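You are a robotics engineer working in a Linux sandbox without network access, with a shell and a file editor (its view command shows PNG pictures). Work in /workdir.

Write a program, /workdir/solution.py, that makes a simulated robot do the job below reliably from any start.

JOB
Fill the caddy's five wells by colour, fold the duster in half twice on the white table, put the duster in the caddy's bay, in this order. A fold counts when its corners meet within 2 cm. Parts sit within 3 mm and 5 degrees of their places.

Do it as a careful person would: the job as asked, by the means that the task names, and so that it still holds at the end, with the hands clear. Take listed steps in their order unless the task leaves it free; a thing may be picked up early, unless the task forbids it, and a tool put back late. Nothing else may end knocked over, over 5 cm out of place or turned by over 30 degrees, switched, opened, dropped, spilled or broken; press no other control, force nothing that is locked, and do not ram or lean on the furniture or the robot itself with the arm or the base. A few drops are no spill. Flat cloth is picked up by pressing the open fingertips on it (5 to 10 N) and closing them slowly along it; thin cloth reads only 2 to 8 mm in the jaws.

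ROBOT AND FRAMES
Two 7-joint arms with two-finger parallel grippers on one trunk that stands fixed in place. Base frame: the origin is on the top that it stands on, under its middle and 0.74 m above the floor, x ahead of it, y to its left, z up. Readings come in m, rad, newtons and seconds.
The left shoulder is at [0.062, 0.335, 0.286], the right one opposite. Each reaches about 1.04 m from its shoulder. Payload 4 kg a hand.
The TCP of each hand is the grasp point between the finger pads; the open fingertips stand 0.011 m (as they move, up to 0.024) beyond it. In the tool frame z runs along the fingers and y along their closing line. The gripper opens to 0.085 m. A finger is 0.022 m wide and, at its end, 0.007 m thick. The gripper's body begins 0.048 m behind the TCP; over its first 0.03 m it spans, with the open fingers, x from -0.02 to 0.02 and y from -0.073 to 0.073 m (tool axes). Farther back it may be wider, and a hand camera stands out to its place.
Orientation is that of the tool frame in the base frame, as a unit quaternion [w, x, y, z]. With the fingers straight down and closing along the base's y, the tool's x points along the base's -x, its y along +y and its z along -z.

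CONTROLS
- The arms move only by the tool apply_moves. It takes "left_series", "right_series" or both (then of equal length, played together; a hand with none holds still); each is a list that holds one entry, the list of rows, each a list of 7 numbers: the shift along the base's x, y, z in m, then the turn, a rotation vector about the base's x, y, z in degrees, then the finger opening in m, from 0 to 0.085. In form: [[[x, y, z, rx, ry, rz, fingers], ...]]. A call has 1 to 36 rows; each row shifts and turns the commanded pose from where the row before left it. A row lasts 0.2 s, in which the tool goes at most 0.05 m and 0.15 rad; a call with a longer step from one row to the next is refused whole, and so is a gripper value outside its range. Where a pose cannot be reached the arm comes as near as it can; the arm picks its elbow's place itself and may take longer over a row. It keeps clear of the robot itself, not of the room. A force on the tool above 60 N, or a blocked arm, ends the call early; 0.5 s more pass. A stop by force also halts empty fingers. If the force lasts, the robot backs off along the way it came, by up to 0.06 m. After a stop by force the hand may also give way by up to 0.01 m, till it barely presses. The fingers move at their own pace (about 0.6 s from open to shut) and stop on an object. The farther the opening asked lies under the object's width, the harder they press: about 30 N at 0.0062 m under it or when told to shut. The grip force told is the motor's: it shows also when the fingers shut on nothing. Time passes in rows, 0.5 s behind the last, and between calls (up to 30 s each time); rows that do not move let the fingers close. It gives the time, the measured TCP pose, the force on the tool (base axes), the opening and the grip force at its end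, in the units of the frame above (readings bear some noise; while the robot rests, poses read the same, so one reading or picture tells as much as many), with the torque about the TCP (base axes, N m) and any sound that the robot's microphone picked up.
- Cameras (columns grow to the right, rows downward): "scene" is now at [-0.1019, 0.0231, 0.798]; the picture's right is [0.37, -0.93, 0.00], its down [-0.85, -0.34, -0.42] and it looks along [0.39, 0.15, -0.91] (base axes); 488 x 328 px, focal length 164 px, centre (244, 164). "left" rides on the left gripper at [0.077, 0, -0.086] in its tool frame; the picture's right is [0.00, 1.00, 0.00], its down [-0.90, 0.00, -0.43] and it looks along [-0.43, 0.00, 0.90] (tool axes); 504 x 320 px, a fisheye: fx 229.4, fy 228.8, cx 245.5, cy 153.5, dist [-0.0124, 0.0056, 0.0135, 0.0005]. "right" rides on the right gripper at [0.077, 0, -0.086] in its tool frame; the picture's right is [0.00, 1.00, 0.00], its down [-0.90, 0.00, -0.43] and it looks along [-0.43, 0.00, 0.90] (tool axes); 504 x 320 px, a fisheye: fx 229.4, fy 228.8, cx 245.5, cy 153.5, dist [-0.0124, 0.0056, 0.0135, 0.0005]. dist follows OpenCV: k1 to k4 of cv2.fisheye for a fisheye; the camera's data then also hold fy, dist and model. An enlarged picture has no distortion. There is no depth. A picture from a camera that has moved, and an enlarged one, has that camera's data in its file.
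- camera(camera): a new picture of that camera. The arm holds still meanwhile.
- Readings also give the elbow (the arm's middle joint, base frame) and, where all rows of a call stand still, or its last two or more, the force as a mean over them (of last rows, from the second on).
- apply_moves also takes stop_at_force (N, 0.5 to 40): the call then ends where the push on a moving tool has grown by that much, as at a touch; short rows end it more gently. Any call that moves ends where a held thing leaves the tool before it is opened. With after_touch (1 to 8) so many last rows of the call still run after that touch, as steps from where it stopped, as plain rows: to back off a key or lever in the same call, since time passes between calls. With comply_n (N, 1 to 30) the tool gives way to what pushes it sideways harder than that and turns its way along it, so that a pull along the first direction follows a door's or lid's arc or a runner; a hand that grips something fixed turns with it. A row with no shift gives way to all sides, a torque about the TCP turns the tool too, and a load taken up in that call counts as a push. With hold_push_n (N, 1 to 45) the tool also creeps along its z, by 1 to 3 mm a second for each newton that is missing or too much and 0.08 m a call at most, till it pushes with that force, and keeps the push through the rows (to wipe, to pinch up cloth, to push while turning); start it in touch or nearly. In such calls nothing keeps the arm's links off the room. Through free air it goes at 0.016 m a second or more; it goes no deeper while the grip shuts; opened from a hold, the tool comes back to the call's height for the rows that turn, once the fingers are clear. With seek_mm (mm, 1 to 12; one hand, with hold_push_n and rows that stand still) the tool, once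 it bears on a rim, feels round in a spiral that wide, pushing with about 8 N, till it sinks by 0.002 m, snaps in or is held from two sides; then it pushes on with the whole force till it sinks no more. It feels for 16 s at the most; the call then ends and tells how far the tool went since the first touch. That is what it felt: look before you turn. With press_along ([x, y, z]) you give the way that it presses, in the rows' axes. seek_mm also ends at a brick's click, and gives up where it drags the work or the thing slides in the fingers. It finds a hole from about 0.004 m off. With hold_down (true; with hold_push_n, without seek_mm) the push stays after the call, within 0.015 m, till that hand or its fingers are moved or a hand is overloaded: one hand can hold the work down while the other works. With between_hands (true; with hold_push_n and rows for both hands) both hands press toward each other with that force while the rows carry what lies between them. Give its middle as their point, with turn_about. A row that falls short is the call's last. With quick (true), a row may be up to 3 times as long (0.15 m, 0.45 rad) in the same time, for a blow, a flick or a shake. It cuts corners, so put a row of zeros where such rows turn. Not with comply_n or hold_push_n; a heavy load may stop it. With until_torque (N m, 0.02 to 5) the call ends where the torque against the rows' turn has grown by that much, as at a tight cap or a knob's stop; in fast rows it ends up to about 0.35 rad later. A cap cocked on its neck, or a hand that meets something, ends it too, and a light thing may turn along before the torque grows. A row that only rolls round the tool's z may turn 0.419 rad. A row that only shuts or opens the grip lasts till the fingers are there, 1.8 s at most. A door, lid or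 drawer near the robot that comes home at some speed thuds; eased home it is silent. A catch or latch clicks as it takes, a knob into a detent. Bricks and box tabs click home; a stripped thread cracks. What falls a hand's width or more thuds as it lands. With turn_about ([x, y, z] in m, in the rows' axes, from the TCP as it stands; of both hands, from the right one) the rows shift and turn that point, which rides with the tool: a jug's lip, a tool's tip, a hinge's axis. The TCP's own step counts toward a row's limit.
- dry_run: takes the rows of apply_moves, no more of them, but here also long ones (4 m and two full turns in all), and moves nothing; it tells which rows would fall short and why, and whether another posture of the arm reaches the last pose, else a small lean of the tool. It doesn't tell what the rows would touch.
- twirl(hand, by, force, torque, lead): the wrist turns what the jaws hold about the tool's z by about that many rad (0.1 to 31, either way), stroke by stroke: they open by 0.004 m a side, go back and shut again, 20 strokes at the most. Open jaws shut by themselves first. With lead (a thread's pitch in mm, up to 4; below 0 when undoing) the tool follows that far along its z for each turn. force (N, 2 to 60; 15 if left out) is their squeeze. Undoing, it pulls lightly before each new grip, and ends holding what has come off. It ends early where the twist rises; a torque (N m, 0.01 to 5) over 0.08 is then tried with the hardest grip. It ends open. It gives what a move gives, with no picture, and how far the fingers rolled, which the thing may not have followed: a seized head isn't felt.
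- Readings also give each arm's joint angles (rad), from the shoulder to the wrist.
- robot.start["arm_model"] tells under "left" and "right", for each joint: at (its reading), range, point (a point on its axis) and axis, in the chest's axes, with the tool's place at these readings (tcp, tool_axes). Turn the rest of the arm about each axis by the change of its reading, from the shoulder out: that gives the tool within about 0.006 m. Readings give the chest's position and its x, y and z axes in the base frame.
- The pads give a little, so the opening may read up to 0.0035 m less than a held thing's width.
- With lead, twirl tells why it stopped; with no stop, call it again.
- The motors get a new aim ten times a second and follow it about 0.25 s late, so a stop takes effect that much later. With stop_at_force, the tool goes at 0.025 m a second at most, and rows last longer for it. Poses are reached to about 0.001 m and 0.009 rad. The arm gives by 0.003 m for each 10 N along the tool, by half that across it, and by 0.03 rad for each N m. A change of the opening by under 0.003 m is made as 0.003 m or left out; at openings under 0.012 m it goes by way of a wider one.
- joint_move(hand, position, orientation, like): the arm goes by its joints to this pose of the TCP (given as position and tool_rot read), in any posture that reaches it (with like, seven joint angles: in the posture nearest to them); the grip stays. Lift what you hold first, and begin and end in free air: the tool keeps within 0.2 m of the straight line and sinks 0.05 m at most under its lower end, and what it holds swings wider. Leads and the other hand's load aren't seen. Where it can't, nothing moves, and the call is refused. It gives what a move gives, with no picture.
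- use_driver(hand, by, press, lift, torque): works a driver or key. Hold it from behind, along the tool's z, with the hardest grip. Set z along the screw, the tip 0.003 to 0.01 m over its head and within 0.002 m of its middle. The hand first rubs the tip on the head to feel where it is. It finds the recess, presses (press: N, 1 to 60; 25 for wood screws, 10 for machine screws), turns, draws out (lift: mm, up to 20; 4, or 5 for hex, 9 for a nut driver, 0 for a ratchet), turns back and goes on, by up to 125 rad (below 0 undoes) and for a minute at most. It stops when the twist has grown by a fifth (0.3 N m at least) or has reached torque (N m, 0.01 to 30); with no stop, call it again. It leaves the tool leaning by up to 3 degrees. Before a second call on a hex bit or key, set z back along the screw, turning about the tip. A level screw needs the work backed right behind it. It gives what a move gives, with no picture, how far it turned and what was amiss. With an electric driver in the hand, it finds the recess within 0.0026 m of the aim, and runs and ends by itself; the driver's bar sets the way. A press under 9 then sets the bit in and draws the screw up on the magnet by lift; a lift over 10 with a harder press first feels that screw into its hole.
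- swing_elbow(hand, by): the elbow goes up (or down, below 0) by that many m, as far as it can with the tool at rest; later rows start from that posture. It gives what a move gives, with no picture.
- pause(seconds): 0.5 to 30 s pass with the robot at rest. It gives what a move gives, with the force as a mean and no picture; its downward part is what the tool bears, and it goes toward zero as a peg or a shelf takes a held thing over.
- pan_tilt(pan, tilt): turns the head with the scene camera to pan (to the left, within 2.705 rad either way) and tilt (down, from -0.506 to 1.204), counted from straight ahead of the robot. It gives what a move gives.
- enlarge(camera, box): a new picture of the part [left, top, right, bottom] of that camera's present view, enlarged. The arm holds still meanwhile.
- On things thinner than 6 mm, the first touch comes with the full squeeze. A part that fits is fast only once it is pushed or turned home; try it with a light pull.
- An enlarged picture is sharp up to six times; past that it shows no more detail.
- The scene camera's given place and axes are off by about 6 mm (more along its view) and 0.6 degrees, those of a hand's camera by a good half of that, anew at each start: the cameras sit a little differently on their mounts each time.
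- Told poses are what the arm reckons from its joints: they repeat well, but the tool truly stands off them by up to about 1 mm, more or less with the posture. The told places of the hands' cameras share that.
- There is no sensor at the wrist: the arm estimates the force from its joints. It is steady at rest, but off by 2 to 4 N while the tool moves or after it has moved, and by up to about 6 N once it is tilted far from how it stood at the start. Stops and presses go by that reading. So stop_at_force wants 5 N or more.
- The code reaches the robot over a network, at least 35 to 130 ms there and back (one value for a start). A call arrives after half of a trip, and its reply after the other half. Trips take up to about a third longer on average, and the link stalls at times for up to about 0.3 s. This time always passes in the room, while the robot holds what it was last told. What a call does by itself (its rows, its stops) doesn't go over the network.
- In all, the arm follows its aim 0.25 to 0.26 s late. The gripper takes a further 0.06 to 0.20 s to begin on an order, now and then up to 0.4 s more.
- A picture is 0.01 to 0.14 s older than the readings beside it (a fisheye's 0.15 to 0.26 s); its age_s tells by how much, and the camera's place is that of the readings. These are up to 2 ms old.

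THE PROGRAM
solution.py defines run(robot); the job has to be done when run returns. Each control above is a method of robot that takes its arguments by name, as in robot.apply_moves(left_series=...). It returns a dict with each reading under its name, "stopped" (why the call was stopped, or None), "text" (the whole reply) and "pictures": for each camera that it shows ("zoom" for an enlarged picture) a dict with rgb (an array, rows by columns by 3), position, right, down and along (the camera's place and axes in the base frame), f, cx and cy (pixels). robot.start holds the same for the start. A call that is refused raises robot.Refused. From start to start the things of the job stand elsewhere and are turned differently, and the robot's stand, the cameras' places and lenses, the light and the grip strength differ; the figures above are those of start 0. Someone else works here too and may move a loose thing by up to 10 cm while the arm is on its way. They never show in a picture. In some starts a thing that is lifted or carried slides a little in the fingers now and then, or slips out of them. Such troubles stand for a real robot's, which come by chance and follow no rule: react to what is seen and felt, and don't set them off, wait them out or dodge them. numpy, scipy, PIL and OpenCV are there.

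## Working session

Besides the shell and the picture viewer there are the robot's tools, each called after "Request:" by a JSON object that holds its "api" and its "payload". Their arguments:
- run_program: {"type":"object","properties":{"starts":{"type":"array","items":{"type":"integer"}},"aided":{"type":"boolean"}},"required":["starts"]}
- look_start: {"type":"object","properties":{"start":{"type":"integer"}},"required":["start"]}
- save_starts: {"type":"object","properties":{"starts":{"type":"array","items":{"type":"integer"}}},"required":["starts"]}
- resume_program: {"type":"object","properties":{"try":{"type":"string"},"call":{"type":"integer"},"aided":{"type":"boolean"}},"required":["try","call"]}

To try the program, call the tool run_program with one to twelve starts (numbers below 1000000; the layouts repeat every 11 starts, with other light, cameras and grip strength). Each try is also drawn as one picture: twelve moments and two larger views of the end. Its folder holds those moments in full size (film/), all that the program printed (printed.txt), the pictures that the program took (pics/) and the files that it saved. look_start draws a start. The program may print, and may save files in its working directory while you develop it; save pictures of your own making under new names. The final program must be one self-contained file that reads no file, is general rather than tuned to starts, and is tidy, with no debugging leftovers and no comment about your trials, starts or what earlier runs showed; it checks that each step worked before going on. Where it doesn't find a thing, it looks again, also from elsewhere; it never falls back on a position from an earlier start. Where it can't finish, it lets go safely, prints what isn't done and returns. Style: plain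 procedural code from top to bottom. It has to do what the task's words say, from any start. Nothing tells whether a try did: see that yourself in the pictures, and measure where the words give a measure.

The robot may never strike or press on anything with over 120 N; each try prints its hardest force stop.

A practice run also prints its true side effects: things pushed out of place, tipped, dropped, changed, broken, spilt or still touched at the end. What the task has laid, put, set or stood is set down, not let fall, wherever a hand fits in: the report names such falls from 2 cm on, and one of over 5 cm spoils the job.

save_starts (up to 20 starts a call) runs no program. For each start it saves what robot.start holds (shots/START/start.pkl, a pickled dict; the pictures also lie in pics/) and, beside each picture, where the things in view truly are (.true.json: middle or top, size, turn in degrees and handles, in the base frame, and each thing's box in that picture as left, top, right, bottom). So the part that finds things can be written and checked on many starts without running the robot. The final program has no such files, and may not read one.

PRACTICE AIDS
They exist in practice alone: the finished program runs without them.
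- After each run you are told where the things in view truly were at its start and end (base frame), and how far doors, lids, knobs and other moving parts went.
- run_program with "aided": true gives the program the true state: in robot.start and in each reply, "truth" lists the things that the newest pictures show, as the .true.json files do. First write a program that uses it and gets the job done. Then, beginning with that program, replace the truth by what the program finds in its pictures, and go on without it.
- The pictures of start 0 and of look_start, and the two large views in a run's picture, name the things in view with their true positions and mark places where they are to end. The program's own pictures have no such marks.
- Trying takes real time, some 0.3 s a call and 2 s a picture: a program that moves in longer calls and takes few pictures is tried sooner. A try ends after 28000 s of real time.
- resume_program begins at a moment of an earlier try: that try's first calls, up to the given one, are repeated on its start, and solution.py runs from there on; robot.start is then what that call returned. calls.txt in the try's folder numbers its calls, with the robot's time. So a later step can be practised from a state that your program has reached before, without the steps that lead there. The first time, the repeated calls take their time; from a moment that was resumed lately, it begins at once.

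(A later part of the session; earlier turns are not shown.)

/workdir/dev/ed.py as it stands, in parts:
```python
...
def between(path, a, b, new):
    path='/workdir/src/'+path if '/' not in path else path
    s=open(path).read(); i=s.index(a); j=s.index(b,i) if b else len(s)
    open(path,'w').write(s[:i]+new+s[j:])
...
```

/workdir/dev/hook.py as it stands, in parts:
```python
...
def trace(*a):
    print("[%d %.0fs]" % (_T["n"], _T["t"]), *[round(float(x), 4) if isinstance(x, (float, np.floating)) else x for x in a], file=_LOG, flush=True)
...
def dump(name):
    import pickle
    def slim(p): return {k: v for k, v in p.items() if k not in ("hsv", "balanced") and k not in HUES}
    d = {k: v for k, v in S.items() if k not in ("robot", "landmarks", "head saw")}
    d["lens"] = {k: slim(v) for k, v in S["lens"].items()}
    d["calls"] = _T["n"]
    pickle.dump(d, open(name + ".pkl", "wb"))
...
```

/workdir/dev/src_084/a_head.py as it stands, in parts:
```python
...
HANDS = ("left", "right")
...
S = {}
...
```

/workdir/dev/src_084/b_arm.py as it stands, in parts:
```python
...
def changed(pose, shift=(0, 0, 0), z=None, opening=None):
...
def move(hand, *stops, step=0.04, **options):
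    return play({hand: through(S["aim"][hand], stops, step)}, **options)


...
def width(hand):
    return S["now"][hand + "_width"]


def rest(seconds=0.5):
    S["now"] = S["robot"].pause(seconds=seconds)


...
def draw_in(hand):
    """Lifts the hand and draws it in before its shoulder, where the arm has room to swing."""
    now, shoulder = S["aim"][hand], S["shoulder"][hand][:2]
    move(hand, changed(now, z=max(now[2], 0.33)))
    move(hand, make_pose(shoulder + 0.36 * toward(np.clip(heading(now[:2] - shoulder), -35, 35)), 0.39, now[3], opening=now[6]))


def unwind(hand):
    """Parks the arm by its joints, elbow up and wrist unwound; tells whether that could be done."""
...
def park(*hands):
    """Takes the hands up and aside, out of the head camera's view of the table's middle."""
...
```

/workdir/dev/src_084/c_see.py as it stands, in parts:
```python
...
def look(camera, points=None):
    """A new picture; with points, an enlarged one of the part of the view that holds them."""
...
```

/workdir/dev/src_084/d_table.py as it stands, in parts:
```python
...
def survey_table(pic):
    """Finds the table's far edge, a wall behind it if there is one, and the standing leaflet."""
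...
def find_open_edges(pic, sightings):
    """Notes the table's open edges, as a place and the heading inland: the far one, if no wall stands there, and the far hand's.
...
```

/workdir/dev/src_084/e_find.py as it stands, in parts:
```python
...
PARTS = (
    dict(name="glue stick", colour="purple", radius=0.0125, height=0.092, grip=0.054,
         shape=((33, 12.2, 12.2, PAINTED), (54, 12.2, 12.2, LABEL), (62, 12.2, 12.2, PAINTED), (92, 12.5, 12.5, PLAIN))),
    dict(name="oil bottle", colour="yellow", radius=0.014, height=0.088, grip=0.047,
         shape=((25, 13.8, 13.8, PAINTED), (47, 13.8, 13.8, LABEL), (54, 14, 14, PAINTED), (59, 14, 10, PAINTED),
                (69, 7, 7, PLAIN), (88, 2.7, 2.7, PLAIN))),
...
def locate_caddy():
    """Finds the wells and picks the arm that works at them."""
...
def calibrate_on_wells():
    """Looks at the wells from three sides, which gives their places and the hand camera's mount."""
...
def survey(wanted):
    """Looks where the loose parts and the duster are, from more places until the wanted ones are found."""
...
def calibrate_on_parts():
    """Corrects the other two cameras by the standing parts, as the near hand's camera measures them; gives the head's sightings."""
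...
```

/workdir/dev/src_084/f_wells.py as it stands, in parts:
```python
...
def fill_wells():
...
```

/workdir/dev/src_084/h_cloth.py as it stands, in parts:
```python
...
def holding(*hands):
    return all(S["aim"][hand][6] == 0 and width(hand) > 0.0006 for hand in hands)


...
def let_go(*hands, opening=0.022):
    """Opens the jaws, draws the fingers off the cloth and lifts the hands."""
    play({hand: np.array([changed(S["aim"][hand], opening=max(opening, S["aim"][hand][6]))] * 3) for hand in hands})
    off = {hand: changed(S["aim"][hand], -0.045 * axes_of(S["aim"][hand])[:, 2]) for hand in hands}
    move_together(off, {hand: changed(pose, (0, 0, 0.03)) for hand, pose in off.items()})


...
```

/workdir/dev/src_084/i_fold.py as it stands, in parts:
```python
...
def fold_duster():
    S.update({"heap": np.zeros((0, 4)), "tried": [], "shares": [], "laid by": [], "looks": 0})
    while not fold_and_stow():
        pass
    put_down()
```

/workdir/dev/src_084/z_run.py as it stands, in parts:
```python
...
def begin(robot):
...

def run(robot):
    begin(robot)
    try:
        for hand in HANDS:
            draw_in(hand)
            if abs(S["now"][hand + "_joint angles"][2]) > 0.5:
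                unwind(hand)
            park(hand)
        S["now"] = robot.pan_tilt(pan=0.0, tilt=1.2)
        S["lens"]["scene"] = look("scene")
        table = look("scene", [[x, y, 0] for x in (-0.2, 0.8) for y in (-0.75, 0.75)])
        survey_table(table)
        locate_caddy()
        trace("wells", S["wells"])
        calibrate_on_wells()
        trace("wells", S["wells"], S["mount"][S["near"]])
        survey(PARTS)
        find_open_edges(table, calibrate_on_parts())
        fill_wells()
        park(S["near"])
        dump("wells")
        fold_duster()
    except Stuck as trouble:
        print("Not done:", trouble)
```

```bash
cd /workdir && cat src/h_cloth.py
```

```text
# ---------------------------------------------------------------- pinching and laying cloth

# Ways of laying hanging cloth. stops: how far before their end the hands pass, and how high. The cloth
# ends from behind to ahead of the hands and half to either side. With inland, it first hangs over the
# table's edge and the hands end that far from it. With swing, it is then drawn round by that angle.
KITE = dict(stops=((-0.37, 0.44), (-0.35, 0.4), (0, 0.05)), behind=0.38, ahead=0.03, half=0.07, overhang=-0.06, ease=45)
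SHEET = dict(stops=((-0.317, 0.337), (-0.312, 0.307), (-0.265, 0.27), (-0.16, 0.165), (-0.06, 0.072), (0, 0.046)),
             behind=0.272, ahead=0.038, half=0.155, overhang=0.1, ease=30)
FLAPPING = dict(SHEET, stops=((-0.325, 0.385), (-0.322, 0.335), (-0.26, 0.28)) + SHEET["stops"][3:], behind=0.294, ahead=0.04, ease=40)
OVER_EDGE = dict(SHEET, stops=((-0.355, 0.36), (-0.355, 0.19), (-0.275, 0.17), (-0.17, 0.1), (-0.09, 0.065), (0, 0.046)),
                 ease=50, inland=0.297)
STRIP = dict(stops=((-0.2, 0.2), (-0.19, 0.175), (-0.13, 0.145), (-0.07, 0.1), (-0.03, 0.05), (0, 0.032)),
             behind=0.15, ahead=0.01, half=0.155, overhang=0.05, ease=15)
STRIP_OVER_EDGE = dict(STRIP, stops=((-0.22, 0.2), (-0.22, 0.1), (-0.16, 0.075), (-0.08, 0.05), (0, 0.032)), inland=0.185, ease=50)
STRIP_SWUNG = dict(STRIP_OVER_EDGE, swing=90)
EASINGS = np.array(sorted(itertools.product(range(-50, 51, 10), repeat=2), key=lambda tilt: np.hypot(*tilt)))
RIDGE = 0.0014  # the least that the jaws read on a ridge of cloth
PINCH = 0.042  # the opening from which one layer is pinched
INSET = 0.012  # how far inside a corner's tip the outer finger is set
TIPS = 0.0225  # how far the half-shut fingertips stand beyond the TCP


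def fingertips(pose):
    return pose[..., :2] + TIPS * axes_of(pose)[..., :2, 2]


def eased(hand, pose, most, count):
    """So many of the poses that the arm can take by tilting about the fingertips, the least tilted first.

    On the table the jaws stay level.
    """
    tilts = EASINGS[(np.hypot(*EASINGS.T) <= most) & ((EASINGS[:, 1] == 0) | (pose[2] > 0.045))]
    poses = np.tile(pose, (len(tilts), 1))
    poses[:, 4:6] += tilts
    poses[:, :2] += fingertips(pose) - fingertips(poses)
    poses = poses[posture(hand, poses)[2] > 0.04][:count]
    return poses[(gap_to_robot(hand, poses) > 0.012) & (gap_to_table(poses) > 0.01)] if len(poses) else poses


def passable(paths, things):
    """Whether the hands can follow the paths, clear of things and of each other."""
    return (all(fits(hand, poses, things, 0.0, 0.005) for hand, poses in paths.items())
            and (len(paths) < 2 or gap_between(paths).min() > 0.005))


def pinch_poses(hand, spot, closing, opening, slack=0, leans=(0,)):
    """The poses in which the hand can pinch at spot, closing along that heading or slack beside it."""
    poses, things = [], obstacles(duster=False)
    for turn, off, lean in itertools.product((90, -90), sorted({-slack, 0, slack}), leans):
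        pose = make_pose(spot, 0.025, closing + turn + off, lean, opening=opening)
        for pose in eased(hand, wound(hand, changed(pose, spot - fingertips(pose))), 0 if lean else 20, 5)[:1]:
            if fits(hand, np.array([pose, changed(pose, z=0.1)]), things, 0.0):
                poses.append(pose)
    return poses


def pinch_choices(*pinches, slack=0, leans=(0,)):
    """All ways in which the hands can make the pinches (spot, closing, opening), one each."""
    choices = []
    for hands in itertools.permutations(HANDS, len(pinches)):
        poses = [pinch_poses(hand, *pinch, slack, leans) for hand, pinch in zip(hands, pinches)]
        choices += [dict(zip(hands, choice)) for choice in itertools.product(*poses)]
    return [grips for grips in choices if len(grips) < 2 or gap_between(grips).min() > 0.015]


def jaw_line(pose, closing):
    """The way along which the jaws close, taken in the sense of the heading closing."""
    way = toward(pose[3] + 90)
    return way * np.sign(way @ toward(closing))


def carried(grips, place, turn, ease):
    """The grips moved as one, their middle to place, and turned; None if they can't get there.

    The hands tilt by up to ease where they need that to reach or to keep clear of each other.
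    """
    middle = np.mean([pose[:3] for pose in grips.values()], axis=0)
    poses, strain = {}, {}
    for hand, pose in grips.items():
        new = changed(pose, (0, 0, 0, turn), opening=0.0)
        new[:3] = place + at(turned((pose[:3] - middle)[:2], turn), pose[2] - middle[2])
        poses[hand] = eased(hand, new, ease, 12 * len(grips))
        strain[hand] = np.sum((poses[hand] - new)[:, 4:6] ** 2, axis=1)
        if not len(poses[hand]):
            return None
    least = {hand: poses[hand][0] for hand in grips}
    if len(grips) < 2 or gap_between(least).min() > 0.012:
        return least
    cost = np.where(gaps_crosswise(poses) > 0.012, strain["left"][:, None] + strain["right"], np.inf)
    best = np.unravel_index(np.argmin(cost), cost.shape)
    return {hand: poses[hand][best[HANDS.index(hand)]] for hand in grips} if np.isfinite(cost[best]) else None


def spanned(grips, span):
    """The grips of both hands, moved apart until their fingertips are span from each other."""
    apart = fingertips(grips["left"]) - fingertips(grips["right"])
    shift = (unit(apart) * span - apart) / 2
    return {"left": changed(grips["left"], shift), "right": changed(grips["right"], -shift)}


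def in_cloths_way():
    """What the cloth has to keep clear of on the table, as rows (x, y, radius)."""
    things = obstacles(duster=False)
    return np.vstack([robot_feet(), things[:, :3] + np.outer(things[:, 3] > 0.1, [0, 0, 0.03])])


def places_to_lay(lay, way):
    """Where the hands may end so that the cloth lies on the open table, and what each place costs."""
    things = in_cloths_way()[:, None]
    middles = np.array(list(itertools.product(np.arange(0.15, 0.5, 0.012), np.arange(-0.24, 0.25, 0.03))))
    ends = middles + way * (lay["behind"] - lay["ahead"]) / 2
    if "inland" in lay:
        brink, inland = S["edges"][0]
        ends = brink + lay["inland"] * way + np.outer(np.arange(-0.12, 0.121, 0.015), left_of(way))
        middles = ends - way * (lay["behind"] - lay["ahead"]) / 2
    along, across = (things[..., :2] - ends) @ way, np.abs((things[..., :2] - ends) @ left_of(way))
    good = np.full(len(ends), "inland" not in lay or way @ toward(inland) > 0.99)
    for behind, gap, overhang in ((lay["behind"], 0.02, -0.016), (-lay["stops"][0][0], 0.0, lay["overhang"])):
        beyond = np.maximum(np.maximum(-behind - along, along - lay["ahead"]), 0)
        good &= (np.hypot(beyond, np.maximum(across - lay["half"], 0)) - things[..., 2]).min(0) > gap
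        good &= ends[:, 0] + max(way[0] * lay["ahead"], -way[0] * behind) + lay["half"] * abs(way[1]) < S["edge"] + overhang
    return ends[good], np.linalg.norm(middles[good] - [min(S["edge"] - 0.175, 0.4), 0], axis=1)


def course_of(lay, end, way):
    """The places by which the hands' middle passes, each with how far the cloth is swung about the hand farthest ahead."""
    side = np.sign(left_of(way)[0])
    pivot = end + 0.14 * side * left_of(way)
    return ([(at(end + back * way, z), 0) for back, z in lay["stops"]]
            + [(at(pivot + turned(end - pivot, swing), lay["stops"][-1][1]), swing) for swing in side * np.arange(15, lay.get("swing", 0) + 1, 15)])


def plan_lay(choices, leads, lay, liked):
    """Picks grips among the choices and the stops by which they lay the cloth on the table, or None.

    leads are the headings, as the cloth is held now, that may go first; liked(grips) are the best to lay along.
    """
    options = []
    for direction in range(-180, 180, 15):
        ends, costs = places_to_lay(lay, toward(direction))
        for grips, lead in itertools.product(choices, leads):
            turn = wrap(direction - lead)
            winding = max(abs(pose[3] - bearing(hand, pose)) + 2 * abs(pose[4]) for hand, pose in grips.items())
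            cost = 0.0004 * abs(turn) + 0.0002 * winding + 0.002 * np.abs(wrap(direction - np.array(liked(grips)))).min()
            options += [(cost + extra, grips, turn, toward(direction), end) for end, extra in zip(ends, costs)]
    things, top, failures = obstacles(duster=False), lay["stops"][0][1], collections.Counter()
    for cost, grips, turn, way, end in sorted(options, key=lambda option: option[0]):
        if failures[id(grips), turn] > 15 or sum(failures.values()) > 1200:
            continue
        stops, course = [], course_of(lay, end, way)
        for place, swing in course[::-1]:
            stops.insert(0, carried(grips, place, turn + swing, lay["ease"]))
            if stops[0] is None:
                break
        else:
            middle = np.mean([pose[:3] for pose in grips.values()], axis=0)
            heights = [top] if np.linalg.norm(middle[:2] - bay_frame()[0]) < 0.15 else [min(top, 0.3), top / 2]
            lifts = (carried(grips, at(middle, max(middle[2], z)), 0, lay["ease"]) for z in heights)
            stops.insert(0, next((lift for lift in lifts if lift), None))
            if stops[0] is not None and passable(together(grips, stops, 0.05), things):
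                trace("plan", cost, turn, way.round(2), end, {hand: pose[3:6] for hand, pose in grips.items()})
                return {"grips": grips, "stops": stops, "way": turned(way, course[-1][1]), "turn": turn + course[-1][1], "cost": cost}
        failures[id(grips), turn] += 1
    trace("no plan", len(choices), len(options))
    return None


def holding(*hands):
    return all(S["aim"][hand][6] == 0 and width(hand) > 0.0006 for hand in hands)


def touch(grips, seen, sweeps=None):
    """Sets the fingertips on the cloth in the poses, if it still lies as seen; tells whether they stand there.

    With sweeps, the hands come down aslant, from that far before their places.
    """
    park(*(hand for hand in HANDS if hand not in grips))
    before = {hand: changed(pose, -sweeps[hand]) for hand, pose in grips.items()} if sweeps else grips
    if not travel_together({hand: changed(pose, z=0.085) for hand, pose in before.items()}, 0.1, obstacles(duster=False)):
        return False
    if seen and not unmoved(seen):
        return False
    if sweeps:
        move_together({hand: changed(pose, z=0.05) for hand, pose in before.items()},
                      {hand: changed(pose, 0.2 * sweeps[hand], z=0.033) for hand, pose in before.items()},
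                      {hand: changed(pose, z=0.029) for hand, pose in grips.items()}, step=0.008)
    come_down(grips)
    return True


def come_down(grips):
    move_together({hand: changed(pose, z=min(0.045, S["aim"][hand][2])) for hand, pose in grips.items()})
    for hand in grips:
        move(hand, changed(S["aim"][hand], z=0.005), step=0.004, stop_at_force=5)


def shut_on_cloth(grips, push, drifts=None):
    """Shuts the pressed fingers slowly along the cloth while the hands drift."""
    starts, opening = dict(S["aim"]), max(pose[6] for pose in grips.values())
    shares = [1, *np.arange(opening, 0.009, -0.0063) / opening, 0]
    for _ in range(2):
        play({hand: np.array([changed(starts[hand], drifts[hand] * (1 - share) if drifts else (), S["aim"][hand][2], pose[6] * share)
                              for share in shares]) for hand, pose in grips.items()}, hold_push_n=push, press_along=[0, 0, -1])
        if not S["now"]["stopped"]:
            break
        shares = np.linspace(min(1, max(width(hand) for hand in grips) / opening), 0, 4)
    rest()
    trace("pinched", [(hand, round(float(measured(hand)[2]), 4), width(hand)) for hand in grips], push)


def pinch(grips, seen, push, drifts=None, sweeps=None):
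    """Pinches the cloth in the poses, if it still lies as seen; tells whether the jaws hold it. Empty jaws try harder."""
    if not touch(grips, seen, sweeps):
        return False
    empty = grips
    for tries in range(3):
        if tries:
            move_together({hand: changed(S["aim"][hand], z=0.036, opening=0.012) for hand in empty},
                          {hand: changed(pose, z=0.05) for hand, pose in empty.items()})
            come_down(empty)
        shut_on_cloth(empty, push + 4 * tries, drifts)
        empty = {hand: pose for hand, pose in grips.items() if width(hand) < RIDGE}
        if not empty:
            break
    return holding(*grips)


def spread_fingers(shifts, opening, push):
    """Opens the pressed fingers on the cloth while the hands shift, and lifts them off."""
    shares = np.append([0] * 5, np.linspace(0, 1, 17))
    play({hand: np.array([changed(S["aim"][hand], share * shift, opening=max(S["aim"][hand][6], share * opening)) for share in shares])
          for hand, shift in shifts.items()}, hold_push_n=push, press_along=[0, 0, -1])
    move_together({hand: changed(S["aim"][hand], z=0.08) for hand in shifts})


def unpinch(outs, opening, back=0.0):
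    """Sets pinches down, backing off by that much, and spreads them flat: the finger on the side of out draws away."""
    move_together({hand: changed(S["aim"][hand], -back * out, z=0.032) for hand, out in outs.items()}, step=0.005)
    spread_fingers({hand: (opening / 2 + back) * out for hand, out in outs.items()}, opening, 9)


def effort(grips):
    return sum(np.abs(pose - S["aim"][hand])[:6] @ [300, 300, 0, 1, 3, 3] for hand, pose in grips.items())


def stroke(seen, corners, inset, turn, shift):
    """Opens pressed fingers at corners, turned off their diagonals, while the hands go outward by shift to inset from the tips.

    Tells whether the hands could get at the corners.
    """
    spots = [(corner["tip"] + inset * corner["inward"], heading(corner["inward"]) + turn, 0.08) for corner in corners]
    choices = pinch_choices(*spots, slack=20) or pinch_choices(*spots, slack=20, leans=(-20, 20))
    if not choices:
        return False
    ends = min(choices, key=effort)
    shifts = {hand: -shift * corner["inward"] for hand, corner in zip(ends, corners)}
    trace("iron", [corner["tip"] for corner in corners], inset)
    if not touch({hand: changed(pose, -shifts[hand], opening=0.004) for hand, pose in ends.items()}, seen):
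        return False
    spread_fingers(shifts, 0.08, 10)
    return True


def iron(seen, corners):
    """Smooths out what pinches have left in corners, along each diagonal and then across it; tells whether the hands could get at them."""
    along = stroke(seen, corners, 0.03, 0, 0.036)
    if along:
        stroke(None, corners, 0.036, 90, 0.0)
    return along


def uncurl(seen, corners):
    """Takes the curl out of corners: each is pinched along its diagonal and spread flat again.

    Tells whether the hands could get at the corners.
    """
    inset, opening = 0.009, 0.032
    spots = [(corner["tip"] + (inset + opening / 2) * corner["inward"], heading(corner["inward"]), opening) for corner in corners]
    choices = pinch_choices(*spots) or pinch_choices(*spots, slack=20)
    if not choices:
        return False
    grips = min(choices, key=effort)
    inward = {hand: jaw_line(pose, spot[1]) for (hand, pose), spot in zip(grips.items(), spots)}
    trace("uncurl", inset, [corner["tip"] for corner in corners])
    if not touch(grips, seen, {hand: -0.025 * way for hand, way in inward.items()}):
        return False
    shut_on_cloth(grips, 7, {hand: opening / 2 * way for hand, way in inward.items()})
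    spread_fingers({hand: -(opening / 2 + 0.0065) * way for hand, way in inward.items()}, opening + 0.013, 7)
    return True


def stretch(seen, corners, by):
    """Draws the cloth between two corners taut: the hands press on them and move apart. Tells whether they could get at them."""
    spots = [(corner["tip"] + 0.035 * corner["inward"], heading(corner["inward"]) + 90, 0.02) for corner in corners]
    choices = pinch_choices(*spots, slack=20) or pinch_choices(*spots, slack=60)
    if not choices:
        return False
    grips, way = min(choices, key=effort), unit(corners[0]["tip"] - corners[1]["tip"])
    trace("stretch", by, [corner["tip"] for corner in corners])
    if touch(grips, seen):
        spread_fingers({hand: sign * by / 2 * way for hand, sign in zip(grips, (1, -1))}, 0.02, 6)
    return True


def treat(seen, corners, treatment):
    """Treats two of the corners at once, or else one; tells whether the hands could get at any."""
    return any(treatment(seen, list(some)) for count in (2, 1) for some in itertools.combinations(corners, count))


def slide(seen, corners, goals, suits):
    """Slides the folded duster under pressed fingers to the nearest of the goals (place, turn, extra cost) at which its corners suit.

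    Gives where its corners then ought to be, or None if there is no way.
    """
    middle, things = corners.mean(0), in_cloths_way()

    def clear(tips):
        return all((to_segment(things[:, :2], a, b) - things[:, 2]).min() > 0 for a, b in zip(tips, np.roll(tips, 1, axis=0)))

    for place, turn, _ in sorted(goals, key=lambda goal: np.linalg.norm(goal[0] - middle) + 0.001 * abs(goal[1]) + goal[2]):
        if not (all(clear(moved(corners, place, turn, share)) for share in (1, 0.8, 0.6)) and suits(moved(corners, place, turn))):
            continue
        for hand in sorted(HANDS, key=lambda hand: abs(np.linalg.norm(S["shoulder"][hand][:2] - (place + middle) / 2) - 0.42)):
            yaw = heading((place + middle) / 2 - S["shoulder"][hand][:2])
            start, end = make_pose(middle, 0.02, yaw - turn / 2, opening=0.07), make_pose(place, 0.02, yaw + turn / 2, opening=0.07)
            if passable({hand: line(start, end)}, obstacles(duster=False)):
                trace("slide", hand, middle, place, turn)
                if not touch({hand: start}, seen):
                    return corners
                start = S["aim"][hand]
                play({hand: np.vstack([start, line(start, changed(end, z=start[2]), 0.012, 5.5)])}, hold_push_n=5, press_along=[0, 0, -1])
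                move(hand, changed(S["aim"][hand], z=0.09))
                return moved(corners, place, S["aim"][hand][3] - start[3])
    return None


def follow(plan):
    """Lifts the cloth and lays it by the plan; tells whether it is still held at the end."""
    for stops, step in ((plan["stops"][:2], 0.025), (plan["stops"][2:], 0.018)):
        for _ in range(2):
            arrived = move_together(*stops, step=step)
            hindered = S["now"]["stopped"] and "left the tool" not in S["now"]["stopped"]
            rest()
            trace("laid", arrived, [width(hand) for hand in plan["grips"]], [(S["aim"][hand] - stops[-1][hand]).round(3) for hand in plan["grips"]] if not arrived else "")
            glance("laid")
            if hindered or not holding(*plan["grips"]):
                return False
            if arrived:
                break
            stops = stops[-1:]
    S["laid by"] = [pose[:2] for pose in plan["stops"][-1].values()]
    return all(np.abs(S["aim"][hand] - pose)[:3].max() < 0.03 for hand, pose in plan["stops"][-1].items())


def let_go(*hands, opening=0.022):
    """Opens the jaws, draws the fingers off the cloth and lifts the hands."""
    play({hand: np.array([changed(S["aim"][hand], opening=max(opening, S["aim"][hand][6]))] * 3) for hand in hands})
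    off = {hand: changed(S["aim"][hand], -0.045 * axes_of(S["aim"][hand])[:, 2]) for hand in hands}
    move_together(off, {hand: changed(pose, (0, 0, 0.03)) for hand, pose in off.items()})


def kite_headings(grips):
    return [90 if "left" in grips else -90]


def put_down():
    """Gets the duster out of the hands, laid on the table, and the arms out of the way."""
    rest()
    held = sorted((hand for hand in HANDS if holding(hand)), key=lambda hand: S["aim"][hand][0])
    for hand in HANDS:
        now = S["aim"][hand]
        if hand not in held[:1] and now[2] < 0.35:
            let_go(hand)
        elif hand not in held[:1]:
            grip(hand, 0.03)
    if held:
        hand = held[0]
        if S["aim"][hand][2] > 0.07:
            park(other(hand))
            plan = plan_lay([{hand: S["aim"][hand]}], range(0, 360, 45), KITE, kite_headings)
            if plan is None or not follow(plan):
                move(hand, changed(S["aim"][hand], z=0.06), stop_at_force=10)
        let_go(hand)
    park(*HANDS)
```

```bash
cd /workdir && sed -n 198,282p src/i_fold.py
```

```text
# The table's edge gives room for a finger under the cloth, so that a hand can take all its layers by their faces.
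END_BITE, CORNER_BITE = 0.016, 0.024  # how far in from an edge and from a corner's tip the fingertips are set
DRAWN_IN = 0.01  # about how much more cloth the jaws draw in as they shut

# The fingertips' way from one end of the doubled duster to the other: share, height, how far the hand is tipped back, opening.
OVER_THE_FOLD = ((0.0, 0.02, 55, 0), (0.055, 0.042, 45, 0), (0.17, 0.072, 25, 0), (0.34, 0.112, 10, 0), (0.5, 0.135, 0, 0),
                 (0.64, 0.108, -15, 0), (0.77, 0.073, -30, 0), (0.88, 0.046, -45, 0), (1.0, 0.02, -55, 0), (1.0, 0.02, -55, 0.016))


def edgewise(spot, z, yaw, lean, out, tilt, opening):
    """The pose of that yaw and lean, tipped so that its wrist leads along out, whose lower fingertip stands at spot and z."""
    pose, tip = make_pose(spot, z, yaw, lean, opening=opening), tipping(out, tilt)
    pose = oriented(pose, tip @ axes_of(pose))
    pose[:3] -= tip @ at(np.sign(tilt) * out * opening / 2, 0) + (0.024 - 0.013 * (opening / OPEN) ** 2) * axes_of(pose)[:, 2]
    return pose


def at_brink(spot, out):
    """Where, on the line through spot along out, a fingertip that points back along it just clears the table's edge."""
    brink, inland = min(S["edges"], key=lambda edge: out @ toward(edge[1]))
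    room = 0.006 + 0.011 * abs(out @ toward(inland + 90)) - (brink - spot) @ toward(inland)
    return spot + out * room / max(-out @ toward(inland), 0.1)


def clear_at_brink(hand, poses):
    """Whether the hand can take the poses, clear of things and, but for its fingers, of the table."""
    centres, radii = balls_at(poses)
    gaps = np.hypot(np.maximum(beyond_edges(centres), 0), np.maximum(centres[..., 2], 0)) - radii
    return gaps[:, 6:].min() > 0.004 and fits(hand, poses, obstacles(duster=False), 0.05)


def face_grips(edge, out, bite, least_tilt):
    """The ways to take by its faces, about bite deep, cloth whose edge stands out over the table's toward out."""
    spot = at_brink(edge, out)
    if beyond_edges(spot + 0.01 * out) - beyond_edges(spot) < 0.007 or not -0.004 < (edge - spot) @ out - bite < 0.009:
        return
    for tilt, lean, hand, turn in itertools.product(range(55, least_tilt - 1, -10), (0, -15, 15), (S["near"], other(S["near"])), (90, -90)):
        yaw = wound(hand, edgewise(spot, 0, heading(out) + turn, lean, out, 0, 0))[3]
        dip = min(0.036 - OPEN * np.sin(np.radians(tilt)), -0.022)
        reach = [edgewise(spot + off * out, z, yaw, lean, out, tilt, OPEN)
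                 for off, z in ((bite + 0.012, 0.05), (bite + 0.012, dip), (0.014, dip), (0, dip + 0.008), (0, 0.002))]
        if posture(hand, np.array(reach))[2].min() > 0.05 and clear_at_brink(hand, through(reach[0], reach[1:])):
            shut = np.array([edgewise(spot, 0.002, yaw, lean, out, tilt, opening) for opening in (*np.linspace(0.07, 0.014, 7), 0)])
            if clear_at_brink(hand, shut):
                yield {"hand": hand, "spot": spot, "out": out, "yaw": yaw, "lean": lean, "tilt": tilt, "reach": reach, "shut": shut}


def take_by_faces(seen, grip):
    """Makes the grip at the table's edge, if the duster still lies as seen; tells whether the jaws hold it."""
    hand = grip["hand"]
    park(other(hand))
    if not (travel(hand, grip["reach"][0]) and unmoved(seen)):
        return False
    if move(hand, *grip["reach"][1:], step=0.025):
        peek("under", hand)
        play({hand: grip["shut"]})
        rest(1.0)
        trace("taken", width(hand))
        peek("taken", hand)
        if holding(hand):
            return True
    move(hand, changed(S["aim"][hand], opening=OPEN), *grip["reach"][1::-1], step=0.025)
    return False


def slide_to_brink(seen, corners, table_edge, edges, suits):
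    """Slides the duster until one of its edges (place, way out, bite) stands over the table's and its corners suit.

    Gives where its corners then ought to be, or None if there is no way.
    """
    (brink, inland), goals = table_edge, []
    for (edge, out, bite), aside, slant in itertools.product(edges, np.arange(-0.2, 0.21, 0.01), (0, -12, 12, -25, 25)):
        turn = wrap(inland + slant + 180 - heading(out))
        spot = at_brink(brink + aside * left_of(toward(inland)), turned(out, turn))
        goals.append((spot + turned(corners.mean(0) - edge + bite * out, turn), turn, 0.004 * abs(slant)))
    return slide(seen, corners, goals, suits)


def ends_of_strip(corners):
    """The two ends of the doubled duster, each as the place to hold it, the way out and the bite."""
    ends = 0.58 * corners[[2, 3]] + 0.42 * corners[[1, 0]]
    return [(ends[k], unit(ends[k] - ends[1 - k]), END_BITE) for k in (0, 1)]


def over_the_fold(grip, corners):
```

```bash
cd /workdir && cat src/f_wells.py
```

```text
# ---------------------------------------------------------------- filling the wells

# Leans of the tool at which a part can be stood on the table, and those that only let it be moved.
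STANDING_LEANS = (35, 45, 20, 0, -20, -35, -55, -65, -75)
LYING_LEANS = (90, 75, 60, 105, 120, -90, -105, -120)
HOVER = 0.13  # at this height the fingertips pass over every part


def over_well(part, lean, z):
    """The pose over the part's well: the jaws close across the row, the wrist is on its empty end."""
    row = S["wells"]["blue"] - S["wells"]["purple"]
    return wound(S["near"], make_pose(S["wells"][part["colour"]], z, heading(row), lean, opening=0.0))


def lean_for(part):
    """The least lean at which the arm gets down to the part's well with room to spare."""
    for lean in (12, 18, 24, 30, 35, 40):
        poses = [over_well(part, lean, z) for z in (part["grip"], 0.12)]
        if posture(S["near"], poses)[2].min() > 0.06:
            return lean
    raise Stuck(f"the {part['colour']} well is out of reach")


def tilt_toward(axis, yaw):
    return np.degrees(np.arctan2(axis[:2] @ toward(yaw), axis[2]))


def grip_pose(hand, part, foot, axis, yaw, lean):
    """The pose that grips the part; on a fallen one, the fingertips stay just off the ground."""
    place = foot + axis * part["grip"]
    if not upright(axis):
        tips = 0.0235 * np.cos(np.radians(lean)) + 0.011 * abs(np.sin(np.radians(lean)))
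        place = place - 0.01 * axis + at(toward(yaw) * 0.01 * np.sin(np.radians(lean)), tips + 0.003 - part["radius"])
    opening = 2 * part["radius"] + (0.024 if upright(axis) else 0.016)
    return wound(hand, make_pose(place, place[2], yaw, lean, opening=opening))


def grips(hand, part, foot, axis, leans):
    """Poses that grip the part so that it is upright at one of the tool's leans, the clearest first."""
    outward = heading(foot[:2] - S["shoulder"][hand][:2])
    yaws = outward + np.arange(-150, 151, 15) if upright(axis) else heading(axis) + np.array([0, 180])
    things = obstacles(but=part["colour"], duster=False)
    ways = []
    for yaw, (rank, lean) in itertools.product(yaws, enumerate(leans)):
        lean += tilt_toward(axis, yaw)
        if -58 < lean < 41:
            pose = grip_pose(hand, part, foot, axis, yaw, lean)
            path = np.array([changed(pose, (0, 0, dz)) for dz in (0, 0.04, 0.08, 0.11)])
            if posture(hand, path)[2].min() > 0.03:
                gap = min(gap_to_things(path, things), gap_to_robot(hand, path).min())
                turning = abs(pose[3] - S["aim"][hand][3]) + abs(wrap(yaw - outward)) + 25 * rank
                if gap > 0.002 and gap_to_table(path).min() > 0.008:
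                    ways.append((min(gap, gap_to_things(path, S["heap"]) + 0.01, 0.03) - turning * 2e-5, pose))
    return [pose for _, pose in sorted(ways, key=lambda way: -way[0])]


def holds(hand, part):
    return -0.005 < width(hand) - 2 * part["radius"] < 0.003


def held_at(hand, pose=None):
    """Foot and axis of the part in the jaws, as the hand stands or would stand at pose."""
    pose = measured(hand) if pose is None else pose
    return pose[:3] + axes_of(pose) @ S["held"][0], axes_of(pose) @ S["held"][1]


def look_closely(hand, part):
    """Measures the part anew from where the hand stands; tells how far it is off, or None if it's gone."""
    colour = part["colour"]
    foot, axis = S["loose"][colour]
    middle = foot + axis * middle_of(part)
    pic = look(hand, around(middle, 0.045 if upright(axis) else 0.06, 0, part["height"]))
    if upright(axis):
        score, foot, axis = find_part(pic, part, foot, 0.05)
    else:
        tilt = np.degrees(np.arccos(axis[2]))
        u, score = climb(lambda u: overlap(pic, part, *placed(part, at(u, middle[2]), u[2], tilt)),
                         [*middle[:2], heading(axis)], [0.003, 0.003, 4])
        foot, axis = placed(part, at(u, middle[2]), u[2], tilt)
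    trace("close", colour, score, foot, axis)
    if score > 0.62:
        S["loose"][colour] = foot, axis
        return np.linalg.norm(foot + axis * middle_of(part) - middle)
    score, foot, axis = find_part(look(hand), part, middle, 0.25)
    trace("wide", colour, score, foot, axis)
    if score > 0.35:
        S["loose"][colour] = foot, axis
    else:
        S["ruled out"].append(middle[:2])
        del S["loose"][colour]
    return None


def take(hand, part, poses):
    """Looks at the part from close by and grips it in one of the poses; tells whether the jaws hold it."""
    colour = part["colour"]
    was_upright = upright(S["loose"][colour][1])
    pose = next((pose for pose in poses[:4] if travel(hand, changed(pose, z=HOVER), least=HOVER)), None)
    if pose is None:
        return False
    rest()
    note_parts(look(hand), pose, 0.25, but=colour)
    off = look_closely(hand, part)
    if off is None or off > 0.025 or upright(S["loose"][colour][1]) != was_upright:
        return False
    foot, axis = S["loose"][colour]
    yaw = pose[3] if was_upright else pose[3] + wrap(2 * (heading(axis) - pose[3])) / 2
    pose = grip_pose(hand, part, foot, axis, yaw, pose[4])
    above = changed(pose, z=HOVER)
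    if gap_to_things(np.linspace(above, pose, 5), obstacles(but=colour, duster=False)) < 0:
        return False
    S["aim"][hand] = measured(hand)
    down = move(hand, above, changed(pose, z=part["height"] + 0.03)) and move(hand, pose, pose, stop_at_force=12)
    rest()
    if down and was_upright:
        pic = look(hand, around(foot, 0.03, 0, part["height"]))
        xy, score = climb(lambda u: overlap(pic, part, at(u, foot[2]), UP), foot[:2], [0.002, 0.002])
        trace("between", score, xy - foot[:2])
        down = score > 0.5 and np.linalg.norm(xy - foot[:2]) < 0.009
    if down:
        move(hand, changed(pose, opening=2 * part["radius"] + 0.004), changed(pose, opening=0.0))
        rest()
    trace("grip", down, width(hand), measured(hand)[:3] - pose[:3])
    if not (down and holds(hand, part)):
        grip(hand, pose[6])
        move(hand, changed(S["aim"][hand], z=above[2]))
        return False
    axes = measured_axes(hand)
    S["held"] = axes.T @ (foot - S["now"][hand + "_position"]) * [1, 0, 1], unit(axes.T @ axis * [1, 0, 1])
    del S["loose"][colour]
    S["ruled out"].clear()
    return True


def lowest_hang(part):
    """How far under the TCP the part's foot may slide before the jaws lose it."""
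    return max(top for top, radius, _, _ in part["shape"] if radius > 850 * part["radius"]) / 1000 + 0.005


def lost(hand, part):
    """Tells whether the part has left the jaws, and if so looks where it has come to rest."""
    if holds(hand, part):
        return False
    trace("slipped", part["colour"], measured(hand))
    now = S["aim"][hand]
    move(hand, changed(now, opening=0.06), changed(now, z=max(now[2], 0.16), opening=0.06))
    rest(1.5)
    note_parts(look(hand), now, 0.3)
    return True


def refit_held(hand, part):
    """Measures how the part has slid and turned in the jaws; tells whether it still sits well."""
    foot, axis = held_at(hand)
    now, axes = measured(hand), measured_axes(hand)
    pic = look(hand, np.concatenate([around(p, 0.03, p[2], p[2]) for p in (foot - 0.04 * axis, foot + part["height"] * axis)]))

    def moved(u):
        turn = Rotation.from_rotvec(axes[:, 1] * np.radians(u[1])).as_matrix()
        return now[:3] + turn @ (foot - axis * u[0] - now[:3]), turn @ axis

    def match(u):
        return overlap(pic, part, *moved(u)) - 0.002 * abs(u[1])

    slides = np.arange(0, 0.045, 0.005)
    u, score = climb(match, max(itertools.product(slides, range(-30, 31, 10)), key=match), [0.002, 3])
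    v, straight = climb(lambda v: match([v[0], 0]), [max(slides, key=lambda slide: match([slide, 0]))], [0.002])
    trace("held", u, score, v, straight)
    if abs(u[1]) < 4 or score < straight + 0.08:
        u = [v[0], 0]
    foot, axis = moved(u)
    S["held"] = axes.T @ (foot - now[:3]), axes.T @ axis
    return u[1] == 0 and u[0] < 0.016


def carry(hand, part, goal):
    """Takes the part in the jaws to goal, low and slowly; tells whether it is still there."""
    hang, now = lowest_hang(part), S["aim"][hand]
    move(hand, changed(now, z=max(now[2] + 0.02, hang + 0.012)), step=0.02)
    for _ in range(2):
        if not holds(hand, part) or travel(hand, goal, load=hang, least=hang + 0.012, step=0.025):
            break
        raise_elbow(hand)
    rest()
    if lost(hand, part):
        return False
    if np.abs(S["aim"][hand] - goal)[:3].max() > 0.02:
        raise Stuck(f"there is no clear way for the {part['name']}")
    return True


def draw_from_wall(part):
    """Rolls a part that lies against a wall of the caddy away from it, between open fingers just over the wall."""
    hand = S["near"]
    foot, axis = S["loose"][part["colour"]]
    middle, inward = foot + axis * middle_of(part), toward(heading(axis) + 90)
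    inward = inward * np.sign(inward @ (bay_frame()[0] - middle[:2])) * (1 if ground(middle) else -1)
    for lean, turn in itertools.product((0, 15, -15, 30, -30), (0, 180)):
        pose = grip_pose(hand, part, foot, axis, heading(axis) + turn, lean)
        pose[2] += WELL_TOP - ground(middle) - 0.0015
        path = np.array([changed(pose, z=HOVER), pose, changed(pose, inward * 0.05)])
        if fits(hand, path, S["tall"]) and travel(hand, path[0], least=HOVER):
            if move(hand, changed(pose, (0, 0, 0.02))) and move(hand, pose, stop_at_force=8):
                move(hand, path[2], step=0.004, stop_at_force=15)
            rest(1.0)
            move(hand, changed(S["aim"][hand], z=HOVER))
            return True
    return False


def nudge(part):
    """Pushes a part that can't be gripped toward open table with shut fingers; tells whether there was a way."""
    foot, axis = S["loose"][part["colour"]]
    middle, things = (foot + axis * middle_of(part))[:2], obstacles(but=part["colour"], duster=False)
    near = np.vstack([things[:, :3], robot_feet(), [[S["edge"], middle[1], 0.05]]])

    def room(way):
        return (np.linalg.norm(middle + 0.09 * way - near[:, :2], axis=1) - near[:, 2]).min()

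    for way, hand, lean in itertools.product(sorted(CIRCLE, key=lambda way: -room(way))[:24], HANDS, (0, 20, 35)):
        behind = middle - way * (part["radius"] + 0.016 + abs(axis[:2] @ way) * part["height"] / 2)
        for yaw in heading(way) + np.array([180, 90, -90, 0]):
            pose = wound(hand, make_pose(behind + 0.024 * np.sin(np.radians(lean)) * toward(yaw), 0.03, yaw, lean, opening=0.0))
            path = np.array([changed(pose, z=HOVER), pose, changed(pose, 0.05 * way), changed(pose, 0.1 * way)])
            if fits(hand, path, things, gap=0.002):
                park(other(hand))
                if travel(hand, path[0], least=HOVER):
                    trace("nudge", hand, path[1], way)
                    if move(hand, changed(pose, z=0.06)) and move(hand, pose, stop_at_force=8):
                        move(hand, path[3], step=0.004, stop_at_force=10)
                    move(hand, changed(S["aim"][hand], z=HOVER))
                    return True
    return False


def release(hand, part):
    grip(hand, 2 * part["radius"] + 0.014)
    move(hand, changed(S["aim"][hand], z=max(S["aim"][hand][2], part["height"] + 0.05)))


def free_spots(near):
    """Places on the open table, the roomiest and nearest first."""
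    spots = np.array(list(itertools.product(np.arange(0.16, S["edge"] - 0.1, 0.04), np.arange(-0.24, 0.25, 0.04))))
    things = obstacles()
    room = (np.linalg.norm(spots[:, None] - things[:, :2], axis=2) - things[:, 2]).min(1)
    cost = np.linalg.norm(spots - near[:2], axis=1) - 5 * np.minimum(room, 0.08)
    return [spots[k] for k in np.argsort(cost) if room[k] > 0.035]


def choose_grip(part, foot, axis):
    """The hand and poses that bring the part furthest: to its well, else upright, else to another place."""
    hands = (S["near"], other(S["near"]))
    options = [("well", hands[0], [lean_for(part)])] if upright(axis) else []
    options += [(aim, hand, leans) for aim, leans in (("stand", STANDING_LEANS), ("lay", LYING_LEANS)) for hand in hands]
    for aim, hand, leans in options:
        poses = grips(hand, part, foot, axis, leans)
        if poses:
            return aim, hand, poses
    return None, None, []


def set_aside(hand, part, stand):
    """Sets the part in the jaws down on the open table, upright or flat, where it is better to take."""
    now = measured(hand)
    tilt = tilt_toward(held_at(hand)[1], now[3])
    lean = now[4] - tilt + (0 if stand else 90 * np.sign(tilt))
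    things = obstacles()
    options = itertools.product(free_spots(now), sorted(range(-150, 151, 30), key=abs))
    for spot, turn in sorted(options, key=lambda option: abs(lean * np.sin(np.radians(option[1]))) > 35):
        pose = wound(hand, make_pose(spot, 0, heading(spot - S["shoulder"][hand][:2]) + turn, lean, opening=0.0))
        foot, axis = held_at(hand, pose)
        pose[:3] += at(spot, 0 if stand else part["radius"]) - foot
        foot, axis = held_at(hand, pose)
        path = np.array([changed(pose, (0, 0, dz), opening=0.06) for dz in (0, 0.05, 0.1)])
        next_leans = [lean_for(part)] if stand else STANDING_LEANS
        if fits(hand, path, things) and gap_to_table(path).min() > 0.008 and grips(S["near"], part, foot, axis, next_leans):
            break
    else:
        raise Stuck(f"there is no room to set the {part['name']} down")
    if carry(hand, part, changed(pose, z=max(pose[2] + 0.03, lowest_hang(part) + 0.015))):
        refit_held(hand, part)
        pose[4] -= np.clip(tilt_toward(held_at(hand)[1], pose[3]), -25, 25) if stand else 0
        foot, axis = held_at(hand, pose)
        pose[2] += (0 if stand else part["radius"]) - foot[2]
        foot, axis = held_at(hand, pose)
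        move(hand, changed(pose, z=max(pose[2] + 0.012, S["aim"][hand][2])), changed(pose, (0, 0, 0.012)), step=0.02)
        move(hand, changed(pose, (0, 0, -0.01)), step=0.003, stop_at_force=6)
        release(hand, part)
        S["loose"][part["colour"]] = foot, axis


def match_in_well(pic, part, well, z=WELL_FLOOR):
    wall = part["radius"] * 1000 + 4.5
    sunk = dict(part, shape=((18, wall, wall, LABEL),) + tuple(row for row in part["shape"] if row[0] > 18))
    return overlap(pic, sunk, at(well, z), UP)


def seated(part):
    """Whether the near hand's camera shows the part standing on its well's floor."""
    well = S["wells"][part["colour"]]
    pic = look(S["near"], around(well, 0.04, 0, part["height"] + 0.02))
    down, perched = (match_in_well(pic, part, well, z) for z in (WELL_FLOOR, WELL_FLOOR + 0.012))
    trace("seated", down, perched)
    return down > max(perched, 0.55) or down > max(perched + 0.12, 0.45)


def found_in_well(part):
    """Looks from the side whether a part that is missing stands in its well."""
    if not view(S["near"], at(S["wells"][part["colour"]], 0.03), 0.25, 35, (0, 30, -30, 60, -60)):
        return False
    refind_wells(look(S["near"]))
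    return seated(part)


def follow_caddy(pic):
    """Measures anew where the filled caddy stands, by the parts in its wells; tells whether they showed."""
    wells = np.array([S["wells"][part["colour"]] for part in PARTS])
    middle = wells.mean(0)

    def moved(u):
        return middle + u[:2] + turned(wells - middle, u[2])

    def match(u):
        return np.mean(sorted(match_in_well(pic, part, well) for part, well in zip(PARTS, moved(u)))[2:])

    starts = [np.zeros(3)]
    if match(starts[0]) > 0.55:
        trace("caddy stays", match(starts[0]))
        return True
    for part, well in zip(PARTS, wells):
        _, _, stats, centres = cv2.connectedComponentsWithStats((colour_map(pic, part["colour"]) > 0.5).astype(np.uint8))
        for index in 1 + np.argsort(-stats[1:, cv2.CC_STAT_AREA])[:2]:
            xy = on_level(pic, centres[index], middle_of(part))[:2]
            starts += [np.append(xy - middle - turned(well - middle, turn), turn) for turn in range(-30, 31, 5)]
    u, score = climb(match, max(starts, key=match), [0.003, 0.003, 1.5])
    trace("caddy", match(starts[0]), u, score)
    if score > 0.55:
        S["wells"] = {part["colour"]: well for part, well in zip(PARTS, moved(u))}
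    return score > 0.55


def follow_well(part):
    """Measures the part's well from over it and moves the others with it; tells whether it was where expected."""
    hand, well = S["near"], S["wells"][part["colour"]]
    xy, score = find_well(look(hand, around(well, 0.035, 0, WELL_TOP)), part, well, 0.012)
    trace("well", score, xy, xy - well)
    if score > 0.25:
        S["wells"] = {colour: place + xy - well for colour, place in S["wells"].items()}
        return True
    move(hand, changed(S["aim"][hand], z=0.22), step=0.025)
    rest()
    refind_wells(look(hand))
    return False


def put_in_well(part):
    """Carries the part in the jaws to its well and sets it in."""
    hand, colour = S["near"], part["colour"]
    lean = measured(hand)[4] - tilt_toward(held_at(hand)[1], measured(hand)[3])
    for _ in range(3):
        if not carry(hand, part, over_well(part, lean, lowest_hang(part) + WELL_TOP + 0.025)):
            return
        ready = follow_well(part)
        if ready:
            break
    if not (refit_held(hand, part) and ready):
        set_aside(hand, part, True)
        return
    well = S["wells"][colour]
    S["aim"][hand] = measured(hand)
    above = changed(S["aim"][hand], at(well, WELL_TOP + 0.012) - held_at(hand)[0])
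    move(hand, above, above, step=0.02)
    if lost(hand, part):
        return
    for _ in range(3):
        off = well - held_at(hand)[0][:2]
        trace("above", off)
        if np.linalg.norm(off) < 0.0004:
            break
        move(hand, changed(S["aim"][hand], (*off * 0.8, -0.002)))
    move(hand, changed(S["aim"][hand], (0, 0, WELL_FLOOR - held_at(hand)[0][2])), step=0.003, stop_at_force=7)
    trace("down", held_at(hand)[0] - at(well, 0), S["now"]["stopped"], S["now"][hand + "_force"])
    for search in ({}, {"seek_mm": 4}):
        if held_at(hand)[0][2] > 0.014 and holds(hand, part):
            play({hand: np.array([S["aim"][hand]] * 3)}, hold_push_n=8, press_along=[0, 0, -1], **search)
            trace("push", search, held_at(hand)[0] - at(well, 0), S["now"]["text"][-200:])
    if held_at(hand)[0][2] > 0.017 and holds(hand, part):
        set_aside(hand, part, True)
        return
    well = held_at(hand)[0][:2]
    release(hand, part)
    rest()
    S["wells"][colour] = well
    if seated(part):
        S["filled"].add(colour)
    else:
        S["loose"][colour] = placed(part, at(well, 0.04), 0, 30)


def fill_wells():
    for part in PARTS:
        colour = part["colour"]
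        for attempt in range(14):
            if attempt and colour not in S["loose"] and found_in_well(part):
                S["filled"].add(colour)
                break
            if colour not in S["loose"]:
                survey([part])
            if colour not in S["loose"]:
                S["ruled out"].clear()
                continue
            if not upright(S["loose"][colour][1]) and not study_fallen(part):
                del S["loose"][colour]
                continue
            aim, hand, poses = choose_grip(part, *S["loose"][colour])
            trace("plan", colour, aim, hand)
            if aim is None:
                if not any(shift(part) for shift in ((nudge, draw_from_wall) if attempt % 3 == 2 else (draw_from_wall, nudge))):
                    raise Stuck(f"the {part['name']} can't be gripped where it is")
                continue
            park(other(hand))
            if take(hand, part, poses):
                if aim == "well":
                    put_in_well(part)
                else:
                    set_aside(hand, part, aim == "stand")
            if colour in S["filled"]:
                survey([])
                break
        else:
            raise Stuck(f"the {part['name']} did not get into its well")
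```

```bash
cd /workdir && cat > /tmp/e.py <<'EOF'
exec(open("dev/ed.py").read())
between(Z, "def run(robot):", "        print(\"Not done:\", trouble)", '''def look_round():
    """Parks the arms and finds the table, the caddy and the parts."""
    for hand in HANDS:
        draw_in(hand)
        if abs(S["now"][hand + "_joint angles"][2]) > 0.5:
            unwind(hand)
        park(hand)
    S["now"] = S["robot"].pan_tilt(pan=0.0, tilt=1.2)
    S["lens"]["scene"] = look("scene")
    table = look("scene", [[x, y, 0] for x in (-0.2, 0.8) for y in (-0.75, 0.75)])
    survey_table(table)
    locate_caddy()
    trace("wells", S["wells"])
    calibrate_on_wells()
    trace("wells", S["wells"], S["mount"][S["near"]])
    survey(PARTS)
    find_open_edges(table, calibrate_on_parts())


def let_go_safely():
    """Sets down what the hands still hold and draws them in."""
    rest()
    for hand in HANDS:
        if holding(hand):
            move(hand, changed(S["aim"][hand], z=0.025), step=0.005, stop_at_force=8)
            let_go(hand, opening=width(hand) + 0.014)
        draw_in(hand)


def run(robot):
    begin(robot)
    try:
        look_round()
        fill_wells()
        park(S["near"])
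        dump("wells")
        fold_duster()
    except (Stuck, robot.Refused) as trouble:
        steps = [f"the {part['colour']} well is not filled" for part in PARTS if part["colour"] not in S["filled"]]
        print(f"Not done: {', '.join(steps + ['the duster is not folded in the bay'])}. Why: {trouble}")
        let_go_safely()
''')
EOF
cat dev/ed.py; python3 /tmp/e.py; tail -30 src/z_run.py
```

```text
def sub(path, old, new, count=1):
    path='/workdir/src/'+path if '/' not in path else path
    s=open(path).read()
    assert s.count(old)>=1, (path, old[:60])
    open(path,'w').write(s.replace(old,new,count))
def between(path, a, b, new):
    path='/workdir/src/'+path if '/' not in path else path
    s=open(path).read(); i=s.index(a); j=s.index(b,i) if b else len(s)
    open(path,'w').write(s[:i]+new+s[j:])
B,G,H,I,F,Z='b_arm.py','g_duster.py','h_cloth.py','i_fold.py','f_wells.py','z_run.py'
    trace("wells", S["wells"])
    calibrate_on_wells()
    trace("wells", S["wells"], S["mount"][S["near"]])
    survey(PARTS)
    find_open_edges(table, calibrate_on_parts())


def let_go_safely():
    """Sets down what the hands still hold and draws them in."""
    rest()
    for hand in HANDS:
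        if holding(hand):
            move(hand, changed(S["aim"][hand], z=0.025), step=0.005, stop_at_force=8)
            let_go(hand, opening=width(hand) + 0.014)
        draw_in(hand)


def run(robot):
    begin(robot)
    try:
        look_round()
        fill_wells()
        park(S["near"])
        dump("wells")
        fold_duster()
    except (Stuck, robot.Refused) as trouble:
        steps = [f"the {part['colour']} well is not filled" for part in PARTS if part["colour"] not in S["filled"]]
        print(f"Not done: {', '.join(steps + ['the duster is not folded in the bay'])}. Why: {trouble}")
        let_go_safely()
        print("Not done:", trouble)
```

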